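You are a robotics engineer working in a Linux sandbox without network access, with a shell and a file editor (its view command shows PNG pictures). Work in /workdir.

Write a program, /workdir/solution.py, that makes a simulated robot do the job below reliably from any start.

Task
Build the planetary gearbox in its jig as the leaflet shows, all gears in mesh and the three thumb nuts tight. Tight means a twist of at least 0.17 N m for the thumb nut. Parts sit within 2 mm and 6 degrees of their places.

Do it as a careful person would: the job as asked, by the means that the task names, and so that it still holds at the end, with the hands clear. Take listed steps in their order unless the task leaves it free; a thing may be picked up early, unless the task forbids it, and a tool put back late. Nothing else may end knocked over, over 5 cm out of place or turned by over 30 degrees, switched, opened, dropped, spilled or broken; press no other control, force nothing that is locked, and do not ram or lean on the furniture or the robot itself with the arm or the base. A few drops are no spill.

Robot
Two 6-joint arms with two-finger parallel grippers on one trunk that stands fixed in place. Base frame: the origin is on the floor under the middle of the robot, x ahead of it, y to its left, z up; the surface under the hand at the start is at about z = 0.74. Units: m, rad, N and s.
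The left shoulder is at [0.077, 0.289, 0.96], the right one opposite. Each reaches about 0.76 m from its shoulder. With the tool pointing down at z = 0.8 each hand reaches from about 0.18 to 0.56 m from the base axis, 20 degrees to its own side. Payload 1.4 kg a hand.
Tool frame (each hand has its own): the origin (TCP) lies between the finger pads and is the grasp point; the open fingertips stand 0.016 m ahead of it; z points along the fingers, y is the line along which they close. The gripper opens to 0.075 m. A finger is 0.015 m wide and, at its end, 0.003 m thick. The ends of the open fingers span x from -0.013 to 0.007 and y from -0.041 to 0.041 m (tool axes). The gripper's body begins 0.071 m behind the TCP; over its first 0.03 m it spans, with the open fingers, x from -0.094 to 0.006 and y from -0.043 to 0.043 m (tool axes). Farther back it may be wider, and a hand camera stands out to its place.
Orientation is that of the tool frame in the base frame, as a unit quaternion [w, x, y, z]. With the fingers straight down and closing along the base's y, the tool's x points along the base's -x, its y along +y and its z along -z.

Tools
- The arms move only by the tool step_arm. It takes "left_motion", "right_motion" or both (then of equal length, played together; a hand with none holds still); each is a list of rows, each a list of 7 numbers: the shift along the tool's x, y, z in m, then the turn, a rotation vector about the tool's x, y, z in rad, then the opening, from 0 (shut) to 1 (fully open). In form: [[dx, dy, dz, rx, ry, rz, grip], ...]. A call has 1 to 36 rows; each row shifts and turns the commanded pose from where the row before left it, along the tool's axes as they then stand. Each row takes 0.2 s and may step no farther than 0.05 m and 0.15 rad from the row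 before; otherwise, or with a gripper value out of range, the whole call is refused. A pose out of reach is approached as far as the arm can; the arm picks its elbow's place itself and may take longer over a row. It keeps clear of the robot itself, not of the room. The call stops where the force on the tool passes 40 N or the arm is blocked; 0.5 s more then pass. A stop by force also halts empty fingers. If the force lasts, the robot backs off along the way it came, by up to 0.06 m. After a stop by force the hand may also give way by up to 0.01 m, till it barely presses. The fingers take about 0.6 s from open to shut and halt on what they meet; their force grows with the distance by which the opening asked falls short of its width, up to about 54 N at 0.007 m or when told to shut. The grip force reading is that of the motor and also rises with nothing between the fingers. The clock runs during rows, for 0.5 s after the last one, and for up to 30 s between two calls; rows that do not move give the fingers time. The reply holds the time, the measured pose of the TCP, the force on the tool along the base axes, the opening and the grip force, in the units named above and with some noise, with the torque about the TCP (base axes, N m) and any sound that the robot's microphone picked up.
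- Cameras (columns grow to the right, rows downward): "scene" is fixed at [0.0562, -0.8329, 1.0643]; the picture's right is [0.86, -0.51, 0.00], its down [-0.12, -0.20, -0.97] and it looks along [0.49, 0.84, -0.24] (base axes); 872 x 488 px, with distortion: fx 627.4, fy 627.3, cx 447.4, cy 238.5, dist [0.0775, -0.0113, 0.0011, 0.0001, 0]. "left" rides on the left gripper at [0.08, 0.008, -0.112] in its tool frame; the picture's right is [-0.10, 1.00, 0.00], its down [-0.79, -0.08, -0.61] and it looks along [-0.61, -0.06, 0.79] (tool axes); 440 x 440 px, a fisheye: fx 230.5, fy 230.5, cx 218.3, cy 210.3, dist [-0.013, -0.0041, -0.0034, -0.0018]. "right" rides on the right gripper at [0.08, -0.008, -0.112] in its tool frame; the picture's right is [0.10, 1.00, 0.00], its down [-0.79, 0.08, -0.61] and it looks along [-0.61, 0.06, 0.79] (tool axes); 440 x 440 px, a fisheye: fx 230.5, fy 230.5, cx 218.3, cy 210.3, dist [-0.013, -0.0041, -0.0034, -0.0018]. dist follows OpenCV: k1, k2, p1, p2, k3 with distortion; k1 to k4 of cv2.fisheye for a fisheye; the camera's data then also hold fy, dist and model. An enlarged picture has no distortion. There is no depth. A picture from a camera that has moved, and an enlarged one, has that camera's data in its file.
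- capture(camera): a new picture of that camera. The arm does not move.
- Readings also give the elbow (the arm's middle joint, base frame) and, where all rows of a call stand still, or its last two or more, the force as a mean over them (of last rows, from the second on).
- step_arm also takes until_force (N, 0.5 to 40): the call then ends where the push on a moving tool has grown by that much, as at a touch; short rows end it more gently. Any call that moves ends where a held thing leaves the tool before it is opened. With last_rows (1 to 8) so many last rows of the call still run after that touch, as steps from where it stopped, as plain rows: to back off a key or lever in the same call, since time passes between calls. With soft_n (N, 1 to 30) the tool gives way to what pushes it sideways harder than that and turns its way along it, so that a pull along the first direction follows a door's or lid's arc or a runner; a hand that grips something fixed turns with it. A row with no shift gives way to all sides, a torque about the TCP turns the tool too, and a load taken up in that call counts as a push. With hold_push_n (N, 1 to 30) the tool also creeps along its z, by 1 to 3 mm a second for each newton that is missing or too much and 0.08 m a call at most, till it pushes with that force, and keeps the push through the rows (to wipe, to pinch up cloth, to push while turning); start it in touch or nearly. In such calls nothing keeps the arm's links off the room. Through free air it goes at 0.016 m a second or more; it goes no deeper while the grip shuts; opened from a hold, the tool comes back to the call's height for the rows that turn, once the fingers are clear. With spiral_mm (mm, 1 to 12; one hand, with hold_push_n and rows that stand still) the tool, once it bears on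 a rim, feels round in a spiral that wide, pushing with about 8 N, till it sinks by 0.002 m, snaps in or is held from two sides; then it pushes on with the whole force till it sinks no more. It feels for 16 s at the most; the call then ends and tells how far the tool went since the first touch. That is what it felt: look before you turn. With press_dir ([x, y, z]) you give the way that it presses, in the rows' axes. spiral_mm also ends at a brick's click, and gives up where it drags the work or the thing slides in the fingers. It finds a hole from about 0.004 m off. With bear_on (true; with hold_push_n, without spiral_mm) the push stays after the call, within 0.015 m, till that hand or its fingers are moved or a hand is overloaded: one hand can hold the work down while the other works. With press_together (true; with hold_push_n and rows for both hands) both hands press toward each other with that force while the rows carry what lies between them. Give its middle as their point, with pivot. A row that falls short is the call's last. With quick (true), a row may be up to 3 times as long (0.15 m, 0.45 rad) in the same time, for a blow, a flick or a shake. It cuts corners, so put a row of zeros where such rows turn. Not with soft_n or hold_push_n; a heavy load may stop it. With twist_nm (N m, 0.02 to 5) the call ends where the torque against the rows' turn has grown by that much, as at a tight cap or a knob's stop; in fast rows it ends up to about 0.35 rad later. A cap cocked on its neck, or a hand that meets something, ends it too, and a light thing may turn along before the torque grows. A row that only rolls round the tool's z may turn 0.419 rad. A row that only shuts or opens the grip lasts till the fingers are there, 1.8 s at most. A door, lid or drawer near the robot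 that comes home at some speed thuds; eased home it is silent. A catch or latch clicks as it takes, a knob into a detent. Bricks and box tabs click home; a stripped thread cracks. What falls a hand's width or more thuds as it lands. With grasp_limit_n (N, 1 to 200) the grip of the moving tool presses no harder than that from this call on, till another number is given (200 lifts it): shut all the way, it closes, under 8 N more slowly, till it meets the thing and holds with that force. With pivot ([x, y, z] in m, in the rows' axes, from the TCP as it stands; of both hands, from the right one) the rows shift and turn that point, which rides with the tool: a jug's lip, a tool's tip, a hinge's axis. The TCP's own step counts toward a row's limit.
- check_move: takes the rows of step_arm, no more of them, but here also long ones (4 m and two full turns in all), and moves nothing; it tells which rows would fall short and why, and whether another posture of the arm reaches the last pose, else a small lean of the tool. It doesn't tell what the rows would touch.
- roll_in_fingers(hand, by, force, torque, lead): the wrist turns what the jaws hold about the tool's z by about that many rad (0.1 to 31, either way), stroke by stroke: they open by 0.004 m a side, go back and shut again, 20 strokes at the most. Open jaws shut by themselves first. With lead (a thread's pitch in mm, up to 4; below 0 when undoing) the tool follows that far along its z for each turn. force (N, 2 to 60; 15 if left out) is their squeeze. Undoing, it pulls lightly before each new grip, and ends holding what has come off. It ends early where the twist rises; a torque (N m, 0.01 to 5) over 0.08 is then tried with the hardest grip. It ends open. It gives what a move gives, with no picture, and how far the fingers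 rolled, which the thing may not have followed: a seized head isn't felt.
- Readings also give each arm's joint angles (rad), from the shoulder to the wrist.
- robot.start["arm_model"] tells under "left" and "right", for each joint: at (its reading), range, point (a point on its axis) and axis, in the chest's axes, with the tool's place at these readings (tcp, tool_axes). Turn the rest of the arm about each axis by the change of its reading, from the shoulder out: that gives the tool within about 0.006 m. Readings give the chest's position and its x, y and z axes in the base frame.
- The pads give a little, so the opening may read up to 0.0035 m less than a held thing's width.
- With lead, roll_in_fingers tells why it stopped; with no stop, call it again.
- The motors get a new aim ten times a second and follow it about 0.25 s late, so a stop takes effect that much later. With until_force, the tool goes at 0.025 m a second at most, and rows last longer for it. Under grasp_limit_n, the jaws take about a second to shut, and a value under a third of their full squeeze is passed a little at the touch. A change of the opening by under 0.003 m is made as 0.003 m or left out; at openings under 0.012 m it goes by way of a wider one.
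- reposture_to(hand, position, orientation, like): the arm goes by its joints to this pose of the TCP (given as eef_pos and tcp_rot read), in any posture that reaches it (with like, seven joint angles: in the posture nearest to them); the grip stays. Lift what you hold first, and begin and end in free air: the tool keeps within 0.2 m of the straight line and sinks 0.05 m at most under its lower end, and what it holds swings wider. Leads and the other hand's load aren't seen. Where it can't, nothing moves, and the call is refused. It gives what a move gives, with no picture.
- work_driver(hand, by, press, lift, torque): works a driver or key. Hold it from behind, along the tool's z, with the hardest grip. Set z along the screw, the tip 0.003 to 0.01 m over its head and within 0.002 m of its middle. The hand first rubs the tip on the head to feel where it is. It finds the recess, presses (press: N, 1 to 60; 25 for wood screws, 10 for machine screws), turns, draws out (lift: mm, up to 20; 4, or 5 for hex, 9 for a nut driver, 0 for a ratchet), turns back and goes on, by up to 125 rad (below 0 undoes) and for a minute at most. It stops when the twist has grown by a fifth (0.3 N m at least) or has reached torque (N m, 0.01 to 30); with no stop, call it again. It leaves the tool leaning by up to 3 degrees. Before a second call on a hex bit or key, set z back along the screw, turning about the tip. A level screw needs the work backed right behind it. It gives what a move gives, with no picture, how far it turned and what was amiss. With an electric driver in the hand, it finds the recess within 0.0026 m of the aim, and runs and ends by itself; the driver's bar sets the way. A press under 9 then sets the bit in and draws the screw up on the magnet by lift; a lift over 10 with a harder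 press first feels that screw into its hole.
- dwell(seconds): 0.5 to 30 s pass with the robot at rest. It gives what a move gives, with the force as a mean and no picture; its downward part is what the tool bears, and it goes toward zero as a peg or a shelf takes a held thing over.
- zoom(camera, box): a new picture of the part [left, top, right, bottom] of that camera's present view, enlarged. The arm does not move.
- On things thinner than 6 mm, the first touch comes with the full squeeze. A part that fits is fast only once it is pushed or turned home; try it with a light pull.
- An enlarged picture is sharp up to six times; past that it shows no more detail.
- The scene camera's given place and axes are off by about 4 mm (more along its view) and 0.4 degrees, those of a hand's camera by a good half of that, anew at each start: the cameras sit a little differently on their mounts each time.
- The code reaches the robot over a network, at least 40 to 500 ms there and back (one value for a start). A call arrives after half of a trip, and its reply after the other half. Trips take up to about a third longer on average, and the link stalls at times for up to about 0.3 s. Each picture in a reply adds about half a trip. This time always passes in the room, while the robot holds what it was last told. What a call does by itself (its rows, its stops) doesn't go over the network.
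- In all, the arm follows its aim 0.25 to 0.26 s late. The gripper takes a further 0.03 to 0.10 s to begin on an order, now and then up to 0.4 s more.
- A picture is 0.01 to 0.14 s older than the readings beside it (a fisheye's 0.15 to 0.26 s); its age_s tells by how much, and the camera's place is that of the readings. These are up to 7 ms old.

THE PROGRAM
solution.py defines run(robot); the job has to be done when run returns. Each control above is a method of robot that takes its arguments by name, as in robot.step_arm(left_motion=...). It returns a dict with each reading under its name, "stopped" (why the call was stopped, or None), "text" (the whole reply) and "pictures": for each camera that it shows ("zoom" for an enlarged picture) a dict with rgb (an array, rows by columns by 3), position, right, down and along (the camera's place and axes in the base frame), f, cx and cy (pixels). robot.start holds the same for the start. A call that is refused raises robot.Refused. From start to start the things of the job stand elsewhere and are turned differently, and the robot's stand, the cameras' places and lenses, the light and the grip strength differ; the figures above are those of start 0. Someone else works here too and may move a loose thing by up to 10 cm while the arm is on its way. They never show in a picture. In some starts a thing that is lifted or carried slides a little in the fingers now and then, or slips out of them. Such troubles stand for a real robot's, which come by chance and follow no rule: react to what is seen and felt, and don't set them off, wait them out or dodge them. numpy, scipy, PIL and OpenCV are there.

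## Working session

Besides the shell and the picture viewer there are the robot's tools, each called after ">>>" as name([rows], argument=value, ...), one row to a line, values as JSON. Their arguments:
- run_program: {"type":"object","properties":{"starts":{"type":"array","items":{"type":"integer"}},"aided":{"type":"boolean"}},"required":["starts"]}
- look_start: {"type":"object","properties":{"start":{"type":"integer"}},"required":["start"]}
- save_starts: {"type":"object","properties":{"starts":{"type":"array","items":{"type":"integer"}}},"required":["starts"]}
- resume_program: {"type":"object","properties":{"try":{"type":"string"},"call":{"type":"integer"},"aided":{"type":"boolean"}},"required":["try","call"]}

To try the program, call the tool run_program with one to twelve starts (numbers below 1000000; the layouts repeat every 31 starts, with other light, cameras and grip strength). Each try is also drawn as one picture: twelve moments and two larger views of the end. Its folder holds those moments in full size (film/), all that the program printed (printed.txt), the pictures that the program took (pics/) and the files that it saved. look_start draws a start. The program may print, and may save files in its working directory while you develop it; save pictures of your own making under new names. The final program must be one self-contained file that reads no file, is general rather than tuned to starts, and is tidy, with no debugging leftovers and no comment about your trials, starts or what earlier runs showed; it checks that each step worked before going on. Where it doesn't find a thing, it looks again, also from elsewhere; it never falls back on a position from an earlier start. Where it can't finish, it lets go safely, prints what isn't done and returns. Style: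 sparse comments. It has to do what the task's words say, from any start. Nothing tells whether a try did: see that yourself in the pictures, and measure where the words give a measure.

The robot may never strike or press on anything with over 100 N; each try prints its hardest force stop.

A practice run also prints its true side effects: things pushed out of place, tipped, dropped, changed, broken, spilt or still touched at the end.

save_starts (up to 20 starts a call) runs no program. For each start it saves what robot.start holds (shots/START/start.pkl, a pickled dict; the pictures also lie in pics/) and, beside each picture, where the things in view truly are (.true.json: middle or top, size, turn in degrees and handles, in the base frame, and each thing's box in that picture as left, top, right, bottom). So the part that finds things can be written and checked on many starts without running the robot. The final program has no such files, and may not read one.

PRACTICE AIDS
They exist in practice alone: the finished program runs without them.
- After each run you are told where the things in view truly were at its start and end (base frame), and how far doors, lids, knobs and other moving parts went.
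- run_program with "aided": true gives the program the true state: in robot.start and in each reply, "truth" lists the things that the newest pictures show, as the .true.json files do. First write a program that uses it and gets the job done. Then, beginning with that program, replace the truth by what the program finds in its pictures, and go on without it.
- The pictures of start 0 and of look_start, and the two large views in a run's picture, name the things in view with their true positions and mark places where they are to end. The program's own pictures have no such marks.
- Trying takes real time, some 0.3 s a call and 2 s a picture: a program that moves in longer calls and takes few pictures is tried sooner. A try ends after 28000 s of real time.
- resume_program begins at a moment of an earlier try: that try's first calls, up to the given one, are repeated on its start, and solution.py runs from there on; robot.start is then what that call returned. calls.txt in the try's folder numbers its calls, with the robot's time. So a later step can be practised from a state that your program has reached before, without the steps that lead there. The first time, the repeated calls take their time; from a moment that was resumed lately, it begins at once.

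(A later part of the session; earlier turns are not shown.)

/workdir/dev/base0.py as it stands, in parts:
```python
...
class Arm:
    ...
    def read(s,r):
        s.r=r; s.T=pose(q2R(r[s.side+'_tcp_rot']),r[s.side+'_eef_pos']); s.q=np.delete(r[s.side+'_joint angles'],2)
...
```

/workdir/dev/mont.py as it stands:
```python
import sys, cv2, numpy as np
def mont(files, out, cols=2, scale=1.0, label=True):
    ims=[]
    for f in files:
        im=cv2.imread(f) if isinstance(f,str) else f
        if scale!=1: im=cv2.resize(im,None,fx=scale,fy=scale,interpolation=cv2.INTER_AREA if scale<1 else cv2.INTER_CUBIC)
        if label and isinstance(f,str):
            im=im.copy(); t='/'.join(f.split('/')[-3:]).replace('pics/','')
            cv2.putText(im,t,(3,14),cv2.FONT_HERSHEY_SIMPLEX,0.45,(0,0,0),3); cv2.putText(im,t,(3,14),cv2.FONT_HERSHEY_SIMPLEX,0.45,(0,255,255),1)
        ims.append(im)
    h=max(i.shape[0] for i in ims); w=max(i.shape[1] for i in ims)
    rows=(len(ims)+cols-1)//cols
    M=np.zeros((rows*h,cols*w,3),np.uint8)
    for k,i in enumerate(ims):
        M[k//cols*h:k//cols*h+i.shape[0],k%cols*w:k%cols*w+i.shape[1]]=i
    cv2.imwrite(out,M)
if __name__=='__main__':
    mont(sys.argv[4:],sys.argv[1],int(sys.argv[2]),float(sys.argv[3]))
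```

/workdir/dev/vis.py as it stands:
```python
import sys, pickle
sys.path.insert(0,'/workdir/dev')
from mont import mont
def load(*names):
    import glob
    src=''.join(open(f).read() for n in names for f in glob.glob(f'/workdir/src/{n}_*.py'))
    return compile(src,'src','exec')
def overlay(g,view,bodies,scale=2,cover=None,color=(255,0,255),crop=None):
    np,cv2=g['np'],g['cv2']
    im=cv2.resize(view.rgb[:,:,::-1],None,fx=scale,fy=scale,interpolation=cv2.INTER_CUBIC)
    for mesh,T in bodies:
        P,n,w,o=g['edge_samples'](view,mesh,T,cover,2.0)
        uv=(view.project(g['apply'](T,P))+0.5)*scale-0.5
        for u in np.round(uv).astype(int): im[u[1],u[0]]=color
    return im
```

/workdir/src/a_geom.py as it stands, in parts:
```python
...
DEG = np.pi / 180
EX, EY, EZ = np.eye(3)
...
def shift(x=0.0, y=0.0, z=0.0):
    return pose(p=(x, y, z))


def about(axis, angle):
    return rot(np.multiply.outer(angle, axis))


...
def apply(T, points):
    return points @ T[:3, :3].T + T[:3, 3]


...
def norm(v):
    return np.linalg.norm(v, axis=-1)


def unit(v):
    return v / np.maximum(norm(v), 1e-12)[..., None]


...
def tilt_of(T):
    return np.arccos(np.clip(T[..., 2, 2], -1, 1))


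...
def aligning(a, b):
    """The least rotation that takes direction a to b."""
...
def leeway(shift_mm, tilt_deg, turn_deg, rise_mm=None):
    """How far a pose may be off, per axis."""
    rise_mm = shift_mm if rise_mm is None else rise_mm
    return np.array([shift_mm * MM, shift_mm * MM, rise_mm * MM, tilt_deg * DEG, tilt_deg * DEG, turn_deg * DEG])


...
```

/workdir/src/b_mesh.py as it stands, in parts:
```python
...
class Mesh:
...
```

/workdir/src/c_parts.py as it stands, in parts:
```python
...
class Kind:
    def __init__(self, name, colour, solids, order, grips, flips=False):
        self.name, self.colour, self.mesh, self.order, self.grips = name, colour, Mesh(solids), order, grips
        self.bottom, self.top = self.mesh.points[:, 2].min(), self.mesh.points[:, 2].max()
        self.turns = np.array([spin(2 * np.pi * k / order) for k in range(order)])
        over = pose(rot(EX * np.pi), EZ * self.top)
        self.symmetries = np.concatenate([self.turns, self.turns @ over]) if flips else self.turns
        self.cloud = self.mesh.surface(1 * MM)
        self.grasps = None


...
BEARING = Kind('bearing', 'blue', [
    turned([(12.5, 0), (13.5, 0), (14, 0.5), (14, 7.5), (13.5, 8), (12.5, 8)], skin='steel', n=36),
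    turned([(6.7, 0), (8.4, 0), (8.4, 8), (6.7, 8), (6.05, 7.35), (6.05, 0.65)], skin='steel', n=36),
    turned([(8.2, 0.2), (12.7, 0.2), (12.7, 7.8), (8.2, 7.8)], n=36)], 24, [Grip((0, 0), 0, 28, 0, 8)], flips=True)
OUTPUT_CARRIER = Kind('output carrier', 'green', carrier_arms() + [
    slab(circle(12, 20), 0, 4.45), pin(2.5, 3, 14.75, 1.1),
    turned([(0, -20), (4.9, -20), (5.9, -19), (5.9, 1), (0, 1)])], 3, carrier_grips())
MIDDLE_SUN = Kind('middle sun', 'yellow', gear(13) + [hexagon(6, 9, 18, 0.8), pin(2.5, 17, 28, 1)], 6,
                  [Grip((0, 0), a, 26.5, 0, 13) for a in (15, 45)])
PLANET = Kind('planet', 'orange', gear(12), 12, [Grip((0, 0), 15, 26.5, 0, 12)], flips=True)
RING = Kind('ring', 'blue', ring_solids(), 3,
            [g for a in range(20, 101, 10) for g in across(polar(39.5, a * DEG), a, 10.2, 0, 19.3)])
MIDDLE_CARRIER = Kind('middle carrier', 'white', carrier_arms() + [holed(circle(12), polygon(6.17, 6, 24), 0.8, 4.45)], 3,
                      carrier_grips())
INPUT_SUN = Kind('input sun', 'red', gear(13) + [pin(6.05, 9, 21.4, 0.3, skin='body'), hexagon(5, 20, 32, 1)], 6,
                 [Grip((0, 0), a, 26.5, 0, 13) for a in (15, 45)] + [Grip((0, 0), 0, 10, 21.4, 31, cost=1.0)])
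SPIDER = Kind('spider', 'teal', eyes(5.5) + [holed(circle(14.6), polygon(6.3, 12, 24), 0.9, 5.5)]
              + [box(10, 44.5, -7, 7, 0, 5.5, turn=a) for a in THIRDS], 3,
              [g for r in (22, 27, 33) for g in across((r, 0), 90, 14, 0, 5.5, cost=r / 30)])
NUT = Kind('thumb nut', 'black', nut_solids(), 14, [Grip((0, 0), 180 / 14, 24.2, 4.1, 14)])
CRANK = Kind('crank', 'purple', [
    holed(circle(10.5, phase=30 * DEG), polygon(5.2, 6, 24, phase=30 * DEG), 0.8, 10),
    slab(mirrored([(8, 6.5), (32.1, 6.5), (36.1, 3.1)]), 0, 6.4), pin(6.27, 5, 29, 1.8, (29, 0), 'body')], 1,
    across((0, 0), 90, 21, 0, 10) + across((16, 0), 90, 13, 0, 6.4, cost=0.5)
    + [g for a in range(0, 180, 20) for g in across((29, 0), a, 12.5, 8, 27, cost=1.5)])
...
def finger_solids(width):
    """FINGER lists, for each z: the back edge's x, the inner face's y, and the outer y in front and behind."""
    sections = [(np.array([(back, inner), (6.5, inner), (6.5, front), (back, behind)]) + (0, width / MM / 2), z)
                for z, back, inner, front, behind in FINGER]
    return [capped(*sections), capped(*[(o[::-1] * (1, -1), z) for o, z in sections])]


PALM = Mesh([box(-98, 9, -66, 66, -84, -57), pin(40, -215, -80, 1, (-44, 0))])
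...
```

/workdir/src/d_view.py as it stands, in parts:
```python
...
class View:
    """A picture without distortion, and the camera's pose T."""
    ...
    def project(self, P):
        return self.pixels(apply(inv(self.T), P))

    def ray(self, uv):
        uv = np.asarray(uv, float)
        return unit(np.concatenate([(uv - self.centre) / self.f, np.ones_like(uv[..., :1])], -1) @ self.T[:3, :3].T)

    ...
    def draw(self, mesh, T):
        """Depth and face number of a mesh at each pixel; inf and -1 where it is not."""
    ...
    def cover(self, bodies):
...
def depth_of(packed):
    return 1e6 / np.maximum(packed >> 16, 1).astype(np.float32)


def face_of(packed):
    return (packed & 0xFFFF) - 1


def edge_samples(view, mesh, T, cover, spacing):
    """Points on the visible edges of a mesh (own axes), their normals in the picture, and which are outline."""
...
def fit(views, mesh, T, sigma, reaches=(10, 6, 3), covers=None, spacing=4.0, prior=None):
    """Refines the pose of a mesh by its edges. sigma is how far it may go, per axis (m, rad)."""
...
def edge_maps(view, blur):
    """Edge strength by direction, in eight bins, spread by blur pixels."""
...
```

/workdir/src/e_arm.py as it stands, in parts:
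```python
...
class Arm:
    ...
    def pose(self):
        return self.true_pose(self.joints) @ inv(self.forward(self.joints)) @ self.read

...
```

```bash
cd /workdir && cat > src/dd_find.py <<'E'


# ---------------------------------------------------------------- finding a part of a known kind in any pose

PATCH = 18      # a part's radius in a patch, in cells


def hues(rgb):
    """Red over green, green over blue and brightness, as logarithms of the light."""
    rgb = rgb.astype(np.float32)
    light = np.log(rgb + 15) - 0.43 * np.log(270 - rgb)
    return light[..., 0] - light[..., 1], light[..., 1] - light[..., 2], light.max(-1)


def facing(eye, point):
    return pose(aligning(EZ, unit(point - eye)), eye)


def aspects(kind):
    """The part's visible edges from all sides: (rotation into the camera's axes, points, normal angles)."""
    if kind.aspects is None:
        kind.aspects, sector = [], 2 * np.pi / kind.order
        stage = View(np.zeros((160, 160, 3), np.uint8), 70 * 0.25 / kind.mesh.radius, 80, 80, shift(z=-0.25))
        for slant in np.arange(0, 91 if len(kind.symmetries) > kind.order else 181, 10) * DEG:
            count = int(np.ceil(sector * np.sin(slant) / np.clip(sector / 3, 10 * DEG, 14 * DEG) - 1e-6)) or 1
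            for azimuth in np.arange(count) * sector / count:
                R = about(EX, np.pi - slant) @ about(EZ, azimuth)
                T = pose(R, -R @ kind.mesh.middle)
                P, normal, _, outline = edge_samples(stage, kind.mesh, T, None, 4.0)
                some = np.linspace(0, len(P) - 1, min(len(P), 160)).astype(int)
                spots = (stage.project(apply(T, P[some])) - 80) * PATCH / 70
                face = face_of(stage.draw(kind.mesh, T))[4::8, 4::8]
                body = (np.argwhere((face >= 0) & (kind.mesh.skins[face] == 'body'))[:, ::-1] * 8 - 76) * PATCH / 70
                kind.aspects.append((R, spots, np.arctan2(*normal[some].T[::-1]), body))
    return kind.aspects


def guesses(view, kind, middle, reach, allowed=lambda R: True):
    """Likely poses of a part whose middle is near the line of sight to a point, the best first."""
    cell = kind.mesh.radius / PATCH
    n = int(reach / cell) + 1
    half = int(PATCH * 1.2) + n
    camera = facing(view.T[:3, 3], middle)
    distance = norm(middle - camera[:3, 3])
    patch = View(np.zeros((6 * half + 1, 6 * half + 1, 3), np.uint8), 3 * distance / cell, 3 * half, 3 * half, camera)
    grid = np.stack(np.meshgrid(np.arange(patch.w), np.arange(patch.h)), -1)
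    source = view.project(camera[:3, 3] + patch.ray(grid)).astype(np.float32)
    soft = cv2.GaussianBlur(view.soft, (0, 0), max(0.4 * view.f / patch.f, 0.3))
    patch.soft = cv2.remap(soft, source, None, cv2.INTER_LINEAR, borderMode=cv2.BORDER_REPLICATE)
    edges = edge_maps(patch, 1.8)[:, ::3, ::3]
    edges = edges - 0.7 * edges.mean(0)
    windows = np.lib.stride_tricks.sliding_window_view(np.ascontiguousarray(edges), (2 * n + 1,) * 2, (1, 2))
    rolls = np.arange(0, 360, 7.5) * DEG
    turns = about(EZ, rolls)
    found = []
    for R, spots, angles, body in aspects(kind):
        Rs = camera[:3, :3] @ turns @ R
        ok = np.broadcast_to(allowed(Rs), len(Rs))
        if ok.any():
            at = np.round(spots @ turns[ok, :2, :2].swapaxes(1, 2)).astype(int) + half - n
            bins = np.round((angles + rolls[ok, None]) / np.pi * 8).astype(int) % 8
            merit = windows[bins, at[..., 1], at[..., 0]].mean(1).reshape(len(at), -1)
            best = merit.argmax(1)
            found += zip(merit.max(1), Rs[ok], best % (2 * n + 1) - n, best // (2 * n + 1) - n)
    chosen = []
    for merit, R, du, dv in sorted(found, key=lambda f: -f[0])[:400]:
        T = pose(R, middle + camera[:3, :2] @ (du, dv) * cell - R @ kind.mesh.middle)
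        if not any(alike(kind, T, other, 3 * cell, 14 * DEG) for other in chosen):
            chosen.append(T)
            yield T


def alike(kind, A, B, apart, angle):
    if norm(apply(A, kind.mesh.middle) - apply(B, kind.mesh.middle)) > apart:
        return False
    return (np.einsum('ij,kij->k', A[:3, :3], (B @ kind.symmetries)[:, :3, :3]) > 1 + 2 * np.cos(angle)).any()
E
sed -i 's/        self.grasps = None/        self.grasps = self.aspects = None/' src/c_parts.py
cat > dev/data.py <<'E'
NAMES={'output bearing':BEARING,'output carrier':OUTPUT_CARRIER,'middle sun gear':MIDDLE_SUN,'planet gear':PLANET,'ring gear':RING,'middle carrier':MIDDLE_CARRIER,'input sun gear':INPUT_SUN,'gearbox spider':SPIDER,'thumb nut':NUT,'hand crank':CRANK}
def mkview(v):
    w=View(v['rgb'],v['f'],*v['centre'],v['T']); w.tool=v['tool']
    hand=w.cover([(Mesh(finger_solids(v['width'])),w.tool),(PALM,w.tool)])
    w.hand=cv2.erode(depth_of(hand),np.ones((7,7))); w.armname=v['arm']
    return w
np.set_printoptions(suppress=True,linewidth=200,precision=3)
E
cat > dev/t22.py <<'E'
from vis import *
import time
exec(load('a','b','c','d','dd')); exec(open('dev/data.py').read())
ims=[]; res={}
for s in sys.argv[1:]:
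    D=pickle.load(open(f'runs/010_start{s}/log.pkl','rb'))
    for i,c in enumerate(D['close']):
        t=c['t']; kind=NAMES[t['name']]; aspects(kind)
        for j,v in enumerate(c['views']):
            w=mkview(v); mid=np.array(t['centre'])+D['off']
            t0=time.time()
            G=list(itertools.islice(guesses(w,kind,mid,0.018),8)); t1=time.time()
            F=[fit([w],kind.mesh,T,leeway(6,12,12),(12,8,5,3),[w.hand]) for T in G]; t2=time.time()
            k=int(np.argmax([f.score for f in F])); f=F[k]
            tl=tilt_of(f.T)/DEG
            err=min(abs(tl-t['tilt']),abs(180-tl-t['tilt']) if kind in(BEARING,PLANET,RING) else 999)
            print(s,i,j,kind.name,t['tilt'],'-> %.0f'%tl,'rank',k,'%.2f'%f.score,np.array([x.score for x in F]).round(2),'%.1f %.1f'%(t1-t0,t2-t1),(apply(f.T,kind.mesh.middle)-mid)*1e3,'BAD' if err>7 else '')
            res[s,i,j]=(f.T,f.score,err)
            if err>7 or t['tilt']>5: ims.append(cv2.resize(overlay(globals(),w,[(kind.mesh,f.T)],1),(300,300)))
mont(ims,'dev/a.png',6,1)
pickle.dump(res,open('dev/poses_%s.pkl'%sys.argv[1],'wb'))
E
export OMP_NUM_THREADS=1; (python dev/t22.py 3 21 24 29 > dev/o2.txt &) ; sleep 5; python dev/t22.py 2 8 9 28
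```

```text
2 0 0 input sun 112 -> 111 rank 0 0.56 [0.56 0.49 0.38 0.42 0.38 0.28 0.34 0.3 ] 0.2 0.1 [-1.12  -3.504  3.905] 
2 0 1 input sun 112 -> 112 rank 0 0.58 [0.58 0.3  0.51 0.31 0.28 0.57 0.35 0.49] 0.2 0.1 [-0.293 -1.685  2.278] 
2 1 0 output carrier 0 -> 1 rank 3 0.71 [0.27 0.19 0.19 0.71 0.39 0.29 0.34 0.19] 0.1 0.1 [-0.481  1.178  0.815] 
2 2 0 middle carrier 0 -> 1 rank 6 0.64 [0.63 0.6  0.55 0.53 0.57 0.59 0.64 0.63] 0.1 0.1 [-0.274  1.207  1.282] 
2 3 0 spider 0 -> 179 rank 2 0.76 [0.75 0.75 0.76 0.76 0.75 0.74 0.42 0.75] 0.1 0.1 [-1.002  0.342  0.805] BAD
2 4 0 bearing 0 -> 1 rank 0 0.55 [0.55 0.48 0.55 0.49 0.51 0.54 0.55 0.5 ] 0.1 0.1 [ 0.003 -0.327 -2.71 ] 
2 5 0 thumb nut 0 -> 1 rank 1 0.59 [0.53 0.59 0.59 0.52 0.52 0.43 0.52 0.51] 0.3 0.1 [-2.228  0.604  2.599] 
2 6 0 middle sun 125 -> 126 rank 0 0.56 [0.56 0.54 0.34 0.46 0.29 0.3  0.55 0.46] 0.3 0.1 [-2.153  1.16   1.948] 
2 6 1 middle sun 125 -> 125 rank 3 0.57 [0.57 0.57 0.47 0.57 0.56 0.57 0.26 0.49] 0.3 0.1 [-0.251 -0.826 -0.15 ] 
2 7 0 planet 0 -> 0 rank 0 0.63 [0.63 0.62 0.36 0.28 0.24 0.26 0.25 0.62] 0.2 0.1 [-1.256  0.251  0.937] 
2 8 0 crank 0 -> 1 rank 1 0.68 [0.35 0.68 0.41 0.35 0.52 0.41 0.47 0.33] 0.6 0.1 [-1.366  1.546  0.347] 
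2 9 0 ring 0 -> 0 rank 1 0.69 [0.35 0.69 0.35 0.32 0.35 0.16 0.34 0.29] 0.1 0.1 [ 2.081  0.872 -0.417] 
2 10 0 ring 0 -> 162 rank 7 0.25 [0.15 0.12 0.11 0.19 0.24 0.15 0.24 0.25] 0.1 0.1 [ 0.884  1.125 -3.953] BAD
2 11 0 planet 43 -> 43 rank 0 0.57 [0.57 0.57 0.56 0.13 0.57 0.26 0.57 0.24] 0.2 0.1 [0.421 2.193 1.638] 
2 11 1 planet 43 -> 42 rank 5 0.62 [0.61 0.61 0.61 0.27 0.61 0.62 0.25 0.24] 0.2 0.1 [0.787 4.236 1.621] 
2 12 0 planet 0 -> 0 rank 2 0.51 [0.5  0.45 0.51 0.21 0.51 0.51 0.26 0.25] 0.2 0.1 [-1.173  2.249  3.275] 
2 13 0 planet 0 -> 0 rank 3 0.67 [0.65 0.66 0.36 0.67 0.36 0.36 0.51 0.66] 0.2 0.1 [-0.242  1.699  3.021] 
2 14 0 planet 0 -> 0 rank 3 0.66 [0.65 0.42 0.65 0.66 0.28 0.29 0.65 0.29] 0.2 0.1 [-0.217  1.357  2.539] 
2 15 0 planet 0 -> 2 rank 0 0.77 [0.77 0.75 0.66 0.75 0.76 0.7  0.71 0.59] 0.2 0.1 [0.359 5.624 3.966] 
8 0 0 output carrier 0 -> 0 rank 2 0.69 [0.2  0.19 0.69 0.19 0.19 0.18 0.16 0.5 ] 0.2 0.1 [ 7.433 -6.172  1.321] 
8 1 0 middle carrier 0 -> 0 rank 3 0.69 [0.66 0.68 0.67 0.69 0.48 0.61 0.67 0.49] 0.2 0.1 [2.915 0.68  1.934] 
8 2 0 spider 0 -> 0 rank 1 0.78 [0.77 0.78 0.77 0.46 0.38 0.45 0.77 0.65] 0.1 0.1 [-13.548 -12.676   0.492] 
8 3 0 bearing 0 -> 2 rank 2 0.57 [0.56 0.5  0.57 0.51 0.56 0.31 0.29 0.31] 0.1 0.1 [ 2.048  1.448 -2.982] 
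8 4 0 middle sun 0 -> 0 rank 0 0.62 [0.62 0.56 0.55 0.57 0.62 0.62 0.26 0.56] 0.3 0.1 [-0.43  -1.557  1.986] 
8 5 0 input sun 0 -> 0 rank 2 0.62 [0.62 0.55 0.62 0.29 0.48 0.49 0.55 0.22] 0.2 0.1 [ 0.253 -0.487  1.682] 
8 6 0 crank 92 -> 92 rank 6 0.62 [0.59 0.48 0.37 0.4  0.45 0.45 0.62 0.45] 0.6 0.1 [ 2.685 -1.907  1.288] 
8 6 1 crank 92 -> 90 rank 2 0.45 [0.45 0.45 0.45 0.44 0.45 0.4  0.34 0.39] 0.5 0.1 [ 3.492 -9.812 -7.612] 
8 7 0 planet 0 -> 0 rank 2 0.59 [0.59 0.57 0.59 0.38 0.48 0.3  0.58 0.24] 0.2 0.1 [-3.204 -2.422 -0.731] 
8 8 0 planet 90 -> 70 rank 2 0.39 [0.32 0.27 0.39 0.3  0.35 0.27 0.27 0.34] 0.2 0.1 [ 2.645 -7.366 -4.322] BAD
8 8 1 planet 90 -> 91 rank 1 0.54 [0.23 0.54 0.27 0.29 0.19 0.26 0.35 0.27] 0.2 0.1 [ 0.634 -3.184  1.146] 
8 9 0 thumb nut 38 -> 41 rank 1 0.64 [0.56 0.64 0.58 0.45 0.51 0.6  0.46 0.45] 0.3 0.1 [-1.626 -2.143  1.531] 
8 9 1 thumb nut 38 -> 38 rank 1 0.59 [0.59 0.59 0.58 0.59 0.22 0.2  0.24 0.21] 0.3 0.1 [ 2.075 -2.714  1.214] 
8 10 0 ring 0 -> 49 rank 7 0.34 [0.24 0.18 0.29 0.24 0.16 0.32 0.16 0.34] 0.1 0.1 [22.039  5.384 14.739] BAD
8 11 0 planet 0 -> 0 rank 1 0.64 [0.64 0.64 0.63 0.42 0.64 0.63 0.37 0.39] 0.2 0.1 [-5.429 -0.937  2.966] 
8 12 0 planet 0 -> 0 rank 2 0.52 [0.51 0.52 0.52 0.3  0.52 0.42 0.29 0.47] 0.2 0.1 [-4.939 -0.344  2.576] 
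8 13 0 planet 0 -> 0 rank 5 0.70 [0.66 0.68 0.44 0.43 0.61 0.7  0.54 0.62] 0.2 0.1 [-7.398  5.213  2.868] 
8 14 0 planet 0 -> 1 rank 0 0.74 [0.74 0.59 0.71 0.68 0.65 0.59 0.72 0.72] 0.2 0.1 [-7.039  3.669  4.793] 
8 15 0 ring 13 -> 47 rank 5 0.25 [0.16 0.22 0.22 0.09 0.2  0.25 0.2  0.2 ] 0.1 0.1 [12.095  6.62   7.746] BAD
8 15 1 ring 13 -> 168 rank 3 0.36 [0.16 0.2  0.18 0.36 0.15 0.19 0.21 0.19] 0.1 0.1 [-4.852  3.486 -1.876] 
9 0 0 crank 21 -> 21 rank 0 0.70 [0.7  0.29 0.16 0.31 0.24 0.2  0.41 0.2 ] 0.5 0.1 [ 2.808 -1.758  1.029] 
9 0 1 crank 21 -> 21 rank 1 0.67 [0.3  0.67 0.37 0.37 0.32 0.34 0.53 0.24] 0.5 0.1 [ 4.878 -0.81   1.05 ] 
9 1 0 output carrier 56 -> 55 rank 7 0.68 [0.67 0.27 0.26 0.18 0.23 0.22 0.17 0.68] 0.2 0.1 [ 6.706 -5.358  1.75 ] 
9 1 1 output carrier 56 -> 55 rank 0 0.60 [0.6  0.42 0.39 0.45 0.32 0.29 0.29 0.52] 0.2 0.1 [ 5.322 -3.171  1.061] 
9 2 0 middle carrier 0 -> 0 rank 3 0.69 [0.65 0.66 0.31 0.69 0.67 0.39 0.67 0.39] 0.2 0.1 [2.261 0.456 1.705] 
9 3 0 input sun 0 -> 1 rank 0 0.59 [0.59 0.51 0.59 0.27 0.42 0.45 0.41 0.25] 0.2 0.1 [0.543 0.145 1.842] 
9 4 0 spider 0 -> 1 rank 5 0.76 [0.76 0.75 0.75 0.76 0.75 0.76 0.5  0.75] 0.1 0.1 [-13.811 -12.513  -0.281] 
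9 5 0 middle sun 45 -> 45 rank 4 0.51 [0.48 0.45 0.46 0.51 0.51 0.18 0.33 0.5 ] 0.3 0.1 [ 1.608 -0.711  3.51 ] 
9 5 1 middle sun 45 -> 44 rank 1 0.62 [0.62 0.62 0.55 0.54 0.26 0.32 0.57 0.37] 0.3 0.1 [ 3.087 -4.141  1.309] 
9 6 0 thumb nut 38 -> 42 rank 2 0.53 [0.47 0.52 0.53 0.39 0.36 0.38 0.49 0.33] 0.4 0.1 [ 1.287 -0.141  2.738] 
9 6 1 thumb nut 38 -> 38 rank 0 0.56 [0.56 0.32 0.17 0.17 0.27 0.16 0.16 0.17] 0.3 0.1 [ 1.992 -2.643  1.2  ] 
9 7 0 bearing 0 -> 1 rank 6 0.64 [0.63 0.53 0.63 0.52 0.63 0.53 0.64 0.53] 0.1 0.1 [ 1.052  1.565 -4.876] 
9 8 0 planet 0 -> 1 rank 4 0.61 [0.6  0.6  0.25 0.61 0.61 0.23 0.61 0.26] 0.2 0.1 [-1.119 -0.83   1.123] 
9 9 0 planet 0 -> 1 rank 2 0.55 [0.55 0.52 0.55 0.55 0.28 0.35 0.53 0.29] 0.2 0.1 [-1.316  0.201 -0.065] 
9 10 0 ring 0 -> 47 rank 5 0.26 [0.26 0.24 0.25 0.2  0.23 0.26 0.26 0.22] 0.1 0.1 [16.102 -1.032 20.64 ] BAD
9 11 0 planet 0 -> 1 rank 5 0.65 [0.64 0.65 0.53 0.65 0.24 0.65 0.28 0.28] 0.2 0.1 [-3.97  -0.242  2.532] 
9 12 0 planet 0 -> 0 rank 1 0.59 [0.58 0.59 0.58 0.59 0.25 0.24 0.59 0.59] 0.2 0.1 [-3.213  0.263  1.729] 
9 13 0 planet 41 -> 41 rank 6 0.64 [0.63 0.64 0.31 0.63 0.28 0.31 0.64 0.63] 0.2 0.1 [-4.863  0.97   2.822] 
9 13 1 planet 41 -> 41 rank 3 0.61 [0.61 0.61 0.27 0.61 0.2  0.19 0.2  0.3 ] 0.2 0.1 [-1.158  2.389  3.945] 
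9 14 0 planet 0 -> 0 rank 3 0.65 [0.64 0.64 0.64 0.65 0.3  0.25 0.29 0.63] 0.2 0.1 [-4.093 -0.121  2.283] 
9 15 0 ring 12 -> 106 rank 6 0.31 [0.26 0.3  0.3  0.26 0.23 0.26 0.31 0.27] 0.1 0.1 [-12.058  -0.684 -11.195] BAD
9 15 1 ring 12 -> 29 rank 2 0.28 [0.17 0.22 0.28 0.17 0.17 0.22 0.24 0.17] 0.1 0.1 [ 2.239 13.043  8.184] BAD
28 0 0 bearing 55 -> 55 rank 3 0.57 [0.57 0.46 0.33 0.57 0.24 0.34 0.47 0.56] 0.1 0.1 [-3.077  0.329  1.445] 
28 0 1 bearing 55 -> 126 rank 0 0.53 [0.53 0.53 0.46 0.37 0.52 0.38 0.34 0.31] 0.1 0.1 [-2.486  1.908  2.402] 
28 1 0 output carrier 0 -> 127 rank 1 0.20 [0.18 0.2  0.17 0.16 0.19 0.17 0.15 0.16] 0.2 0.1 [ 2.531 -8.635 -1.477] BAD
28 2 0 middle carrier 0 -> 1 rank 6 0.67 [0.65 0.64 0.65 0.45 0.66 0.47 0.67 0.63] 0.2 0.1 [-1.931  0.681  0.703] 
28 3 0 input sun 0 -> 1 rank 0 0.63 [0.63 0.56 0.26 0.63 0.49 0.46 0.26 0.56] 0.2 0.1 [-2.319 -0.164  1.396] 
28 4 0 spider 0 -> 179 rank 5 0.75 [0.75 0.74 0.73 0.74 0.27 0.75 0.28 0.3 ] 0.1 0.1 [-2.887 -0.644  0.871] BAD
28 5 0 middle sun 0 -> 1 rank 2 0.57 [0.54 0.56 0.57 0.56 0.55 0.53 0.54 0.52] 0.4 0.1 [-4.456  0.371  2.501] 
28 6 0 crank 0 -> 1 rank 7 0.66 [0.65 0.28 0.36 0.31 0.42 0.44 0.25 0.66] 0.5 0.1 [-3.851  0.989  1.532] 
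28 7 0 thumb nut 0 -> 0 rank 0 0.67 [0.67 0.46 0.66 0.65 0.33 0.46 0.66 0.3 ] 0.3 0.1 [-3.787 -0.726  3.387] 
28 8 0 planet 0 -> 1 rank 5 0.61 [0.6  0.58 0.57 0.6  0.26 0.61 0.24 0.27] 0.2 0.1 [-0.966  1.83   0.541] 
28 9 0 planet 0 -> 0 rank 0 0.65 [0.65 0.56 0.39 0.32 0.65 0.65 0.35 0.65] 0.2 0.1 [-2.071  2.506  1.385] 
28 10 0 ring 0 -> 180 rank 7 0.67 [0.23 0.21 0.21 0.23 0.23 0.24 0.22 0.67] 0.1 0.2 [ 7.002 14.161 -1.556] 
28 11 0 planet 0 -> 1 rank 1 0.62 [0.6  0.62 0.58 0.59 0.24 0.58 0.22 0.62] 0.2 0.1 [-0.641  3.013  0.133] 
28 12 0 planet 0 -> 1 rank 7 0.57 [0.56 0.55 0.55 0.55 0.29 0.55 0.35 0.57] 0.2 0.1 [-0.961  2.5   -0.041] 
28 13 0 planet 0 -> 0 rank 3 0.61 [0.61 0.34 0.26 0.61 0.61 0.59 0.31 0.28] 0.2 0.1 [1.07  2.14  2.012] 
28 14 0 planet 0 -> 0 rank 4 0.59 [0.58 0.57 0.58 0.25 0.59 0.57 0.57 0.59] 0.2 0.1 [1.217 1.545 1.006] 
28 15 0 ring 13 -> 99 rank 0 0.27 [0.27 0.24 0.23 0.25 0.17 0.22 0.23 0.21] 0.1 0.1 [-9.948 -0.962 -4.424] BAD
28 15 1 ring 13 -> 142 rank 7 0.28 [0.17 0.17 0.13 0.15 0.17 0.17 0.16 0.28] 0.1 0.1 [ 12.593 -11.835   0.876] BAD
```

```bash
cd /workdir && grep BAD dev/o2.txt; cat > dev/t23.py <<'E'
from vis import *
exec(load('a','b','c','d','dd')); exec(open('dev/data.py').read())
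res={**pickle.load(open('dev/poses_2.pkl','rb')),**pickle.load(open('dev/poses_3.pkl','rb'))}
S={}; BG=[]
for s in ('2','8','9','28','3','21','24','29'):
    D=pickle.load(open(f'runs/010_start{s}/log.pkl','rb'))
    for i,c in enumerate(D['close']):
        kind=NAMES[c['t']['name']]
        for j,v in enumerate(c['views']):
            T,sc,err=res[s,i,j]
            if sc<0.5: continue
            w=mkview(v); f=face_of(w.draw(kind.mesh,T))
            H=np.stack(hues(cv2.GaussianBlur(w.rgb,(0,0),1.5)),-1)
            for skin in set(kind.mesh.skins):
                m=((f>=0)&(kind.mesh.skins[f]==skin)).astype(np.uint8)
                m=cv2.erode(m,np.ones((3,3)))>0
                x=H[m]
                if len(x): S.setdefault((kind.name,skin),[]).append(x[np.random.randint(len(x),size=400)])
            m=cv2.dilate((f>=0).astype(np.uint8),np.ones((9,9)))==0
            x=H[m]; BG.append(x[np.random.randint(len(x),size=600)])
def plot(x,title):
    im=np.full((330,330,3),255,np.uint8)
    def px(a,b): return (np.round(110+a*60).astype(int).clip(0,329),np.round(210-b*60).astype(int).clip(0,329))
    for k in range(-2,4): 
        u,v=px(np.array(k),np.array(k)); im[:,u]=200; im[v,:]=200
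    u,v=px(*np.vstack(BG)[:,:2].T); im[v,u]=(200,200,150)
    u,v=px(*x[:,:2].T); im[v,u]=cv2.applyColorMap(((x[:,2]-1)/3.5*255).clip(0,255).astype(np.uint8)[:,None],cv2.COLORMAP_JET)[:,0]
    cv2.putText(im,title,(3,14),0,0.5,(0,0,0),1); return im
mont([plot(np.vstack(x),' '.join(k)) for k,x in S.items()]+[plot(np.vstack(BG),'bg')],'dev/a.png',6,1)
E
python dev/t23.py
```

```text
3 0 0 output carrier 0 -> 173 rank 1 0.28 [0.21 0.28 0.17 0.15 0.16 0.14 0.16 0.21] 0.2 0.1 [11.424  3.944  7.519] BAD
3 1 0 middle carrier 0 -> 178 rank 7 0.67 [0.62 0.66 0.62 0.66 0.65 0.56 0.66 0.67] 0.1 0.1 [-6.039  7.368 -8.091] BAD
3 2 0 spider 0 -> 180 rank 1 0.73 [0.72 0.73 0.72 0.39 0.71 0.35 0.37 0.72] 0.1 0.1 [-0.099 -0.941  1.443] BAD
21 0 0 bearing 0 -> 23 rank 3 0.56 [0.54 0.54 0.55 0.56 0.53 0.53 0.54 0.54] 0.2 0.1 [ 4.061 -0.406 -3.87 ] BAD
21 3 0 spider 0 -> 180 rank 0 0.80 [0.8  0.8  0.37 0.78 0.4  0.79 0.79 0.78] 0.1 0.1 [3.224 0.893 0.306] BAD
21 7 0 planet 90 -> 77 rank 2 0.38 [0.35 0.36 0.38 0.33 0.38 0.29 0.32 0.37] 0.2 0.1 [ 1.374  3.651 -0.222] BAD
21 8 0 output carrier 0 -> 179 rank 2 0.53 [0.22 0.2  0.53 0.29 0.18 0.15 0.16 0.17] 0.2 0.1 [9.977 8.312 7.013] BAD
21 15 0 ring 0 -> 75 rank 7 0.48 [0.43 0.4  0.38 0.35 0.39 0.33 0.29 0.48] 0.1 0.1 [18.912 -6.148 12.389] BAD
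24 2 0 middle carrier 0 -> 178 rank 1 0.58 [0.57 0.58 0.41 0.58 0.44 0.57 0.39 0.53] 0.1 0.1 [-6.723  6.439 -7.913] BAD
24 4 0 middle sun 0 -> 179 rank 1 0.44 [0.33 0.44 0.44 0.41 0.43 0.3  0.43 0.44] 0.3 0.1 [-2.271  0.301 -7.745] BAD
24 9 0 ring 12 -> 131 rank 2 0.26 [0.2  0.23 0.26 0.21 0.22 0.16 0.2  0.17] 0.1 0.1 [-14.067   0.403 -14.014] BAD
24 9 1 ring 12 -> 142 rank 5 0.27 [0.23 0.25 0.2  0.23 0.16 0.27 0.19 0.2 ] 0.1 0.1 [  3.101 -15.672  13.43 ] BAD
29 0 0 crank 0 -> 101 rank 3 0.36 [0.26 0.26 0.21 0.36 0.31 0.26 0.33 0.34] 0.5 0.1 [11.322 -0.128  6.357] BAD
29 1 0 output carrier 0 -> 179 rank 0 0.54 [0.54 0.25 0.15 0.13 0.53 0.24 0.17 0.18] 0.1 0.1 [5.872 3.683 9.525] BAD
29 2 0 spider 0 -> 180 rank 1 0.77 [0.76 0.77 0.75 0.76 0.76 0.72 0.38 0.35] 0.1 0.1 [10.52   2.926  1.711] BAD
29 15 1 ring 11 -> 140 rank 3 0.29 [0.27 0.17 0.24 0.29 0.21 0.17 0.14 0.17] 0.1 0.1 [-6.419 15.002  4.669] BAD
```

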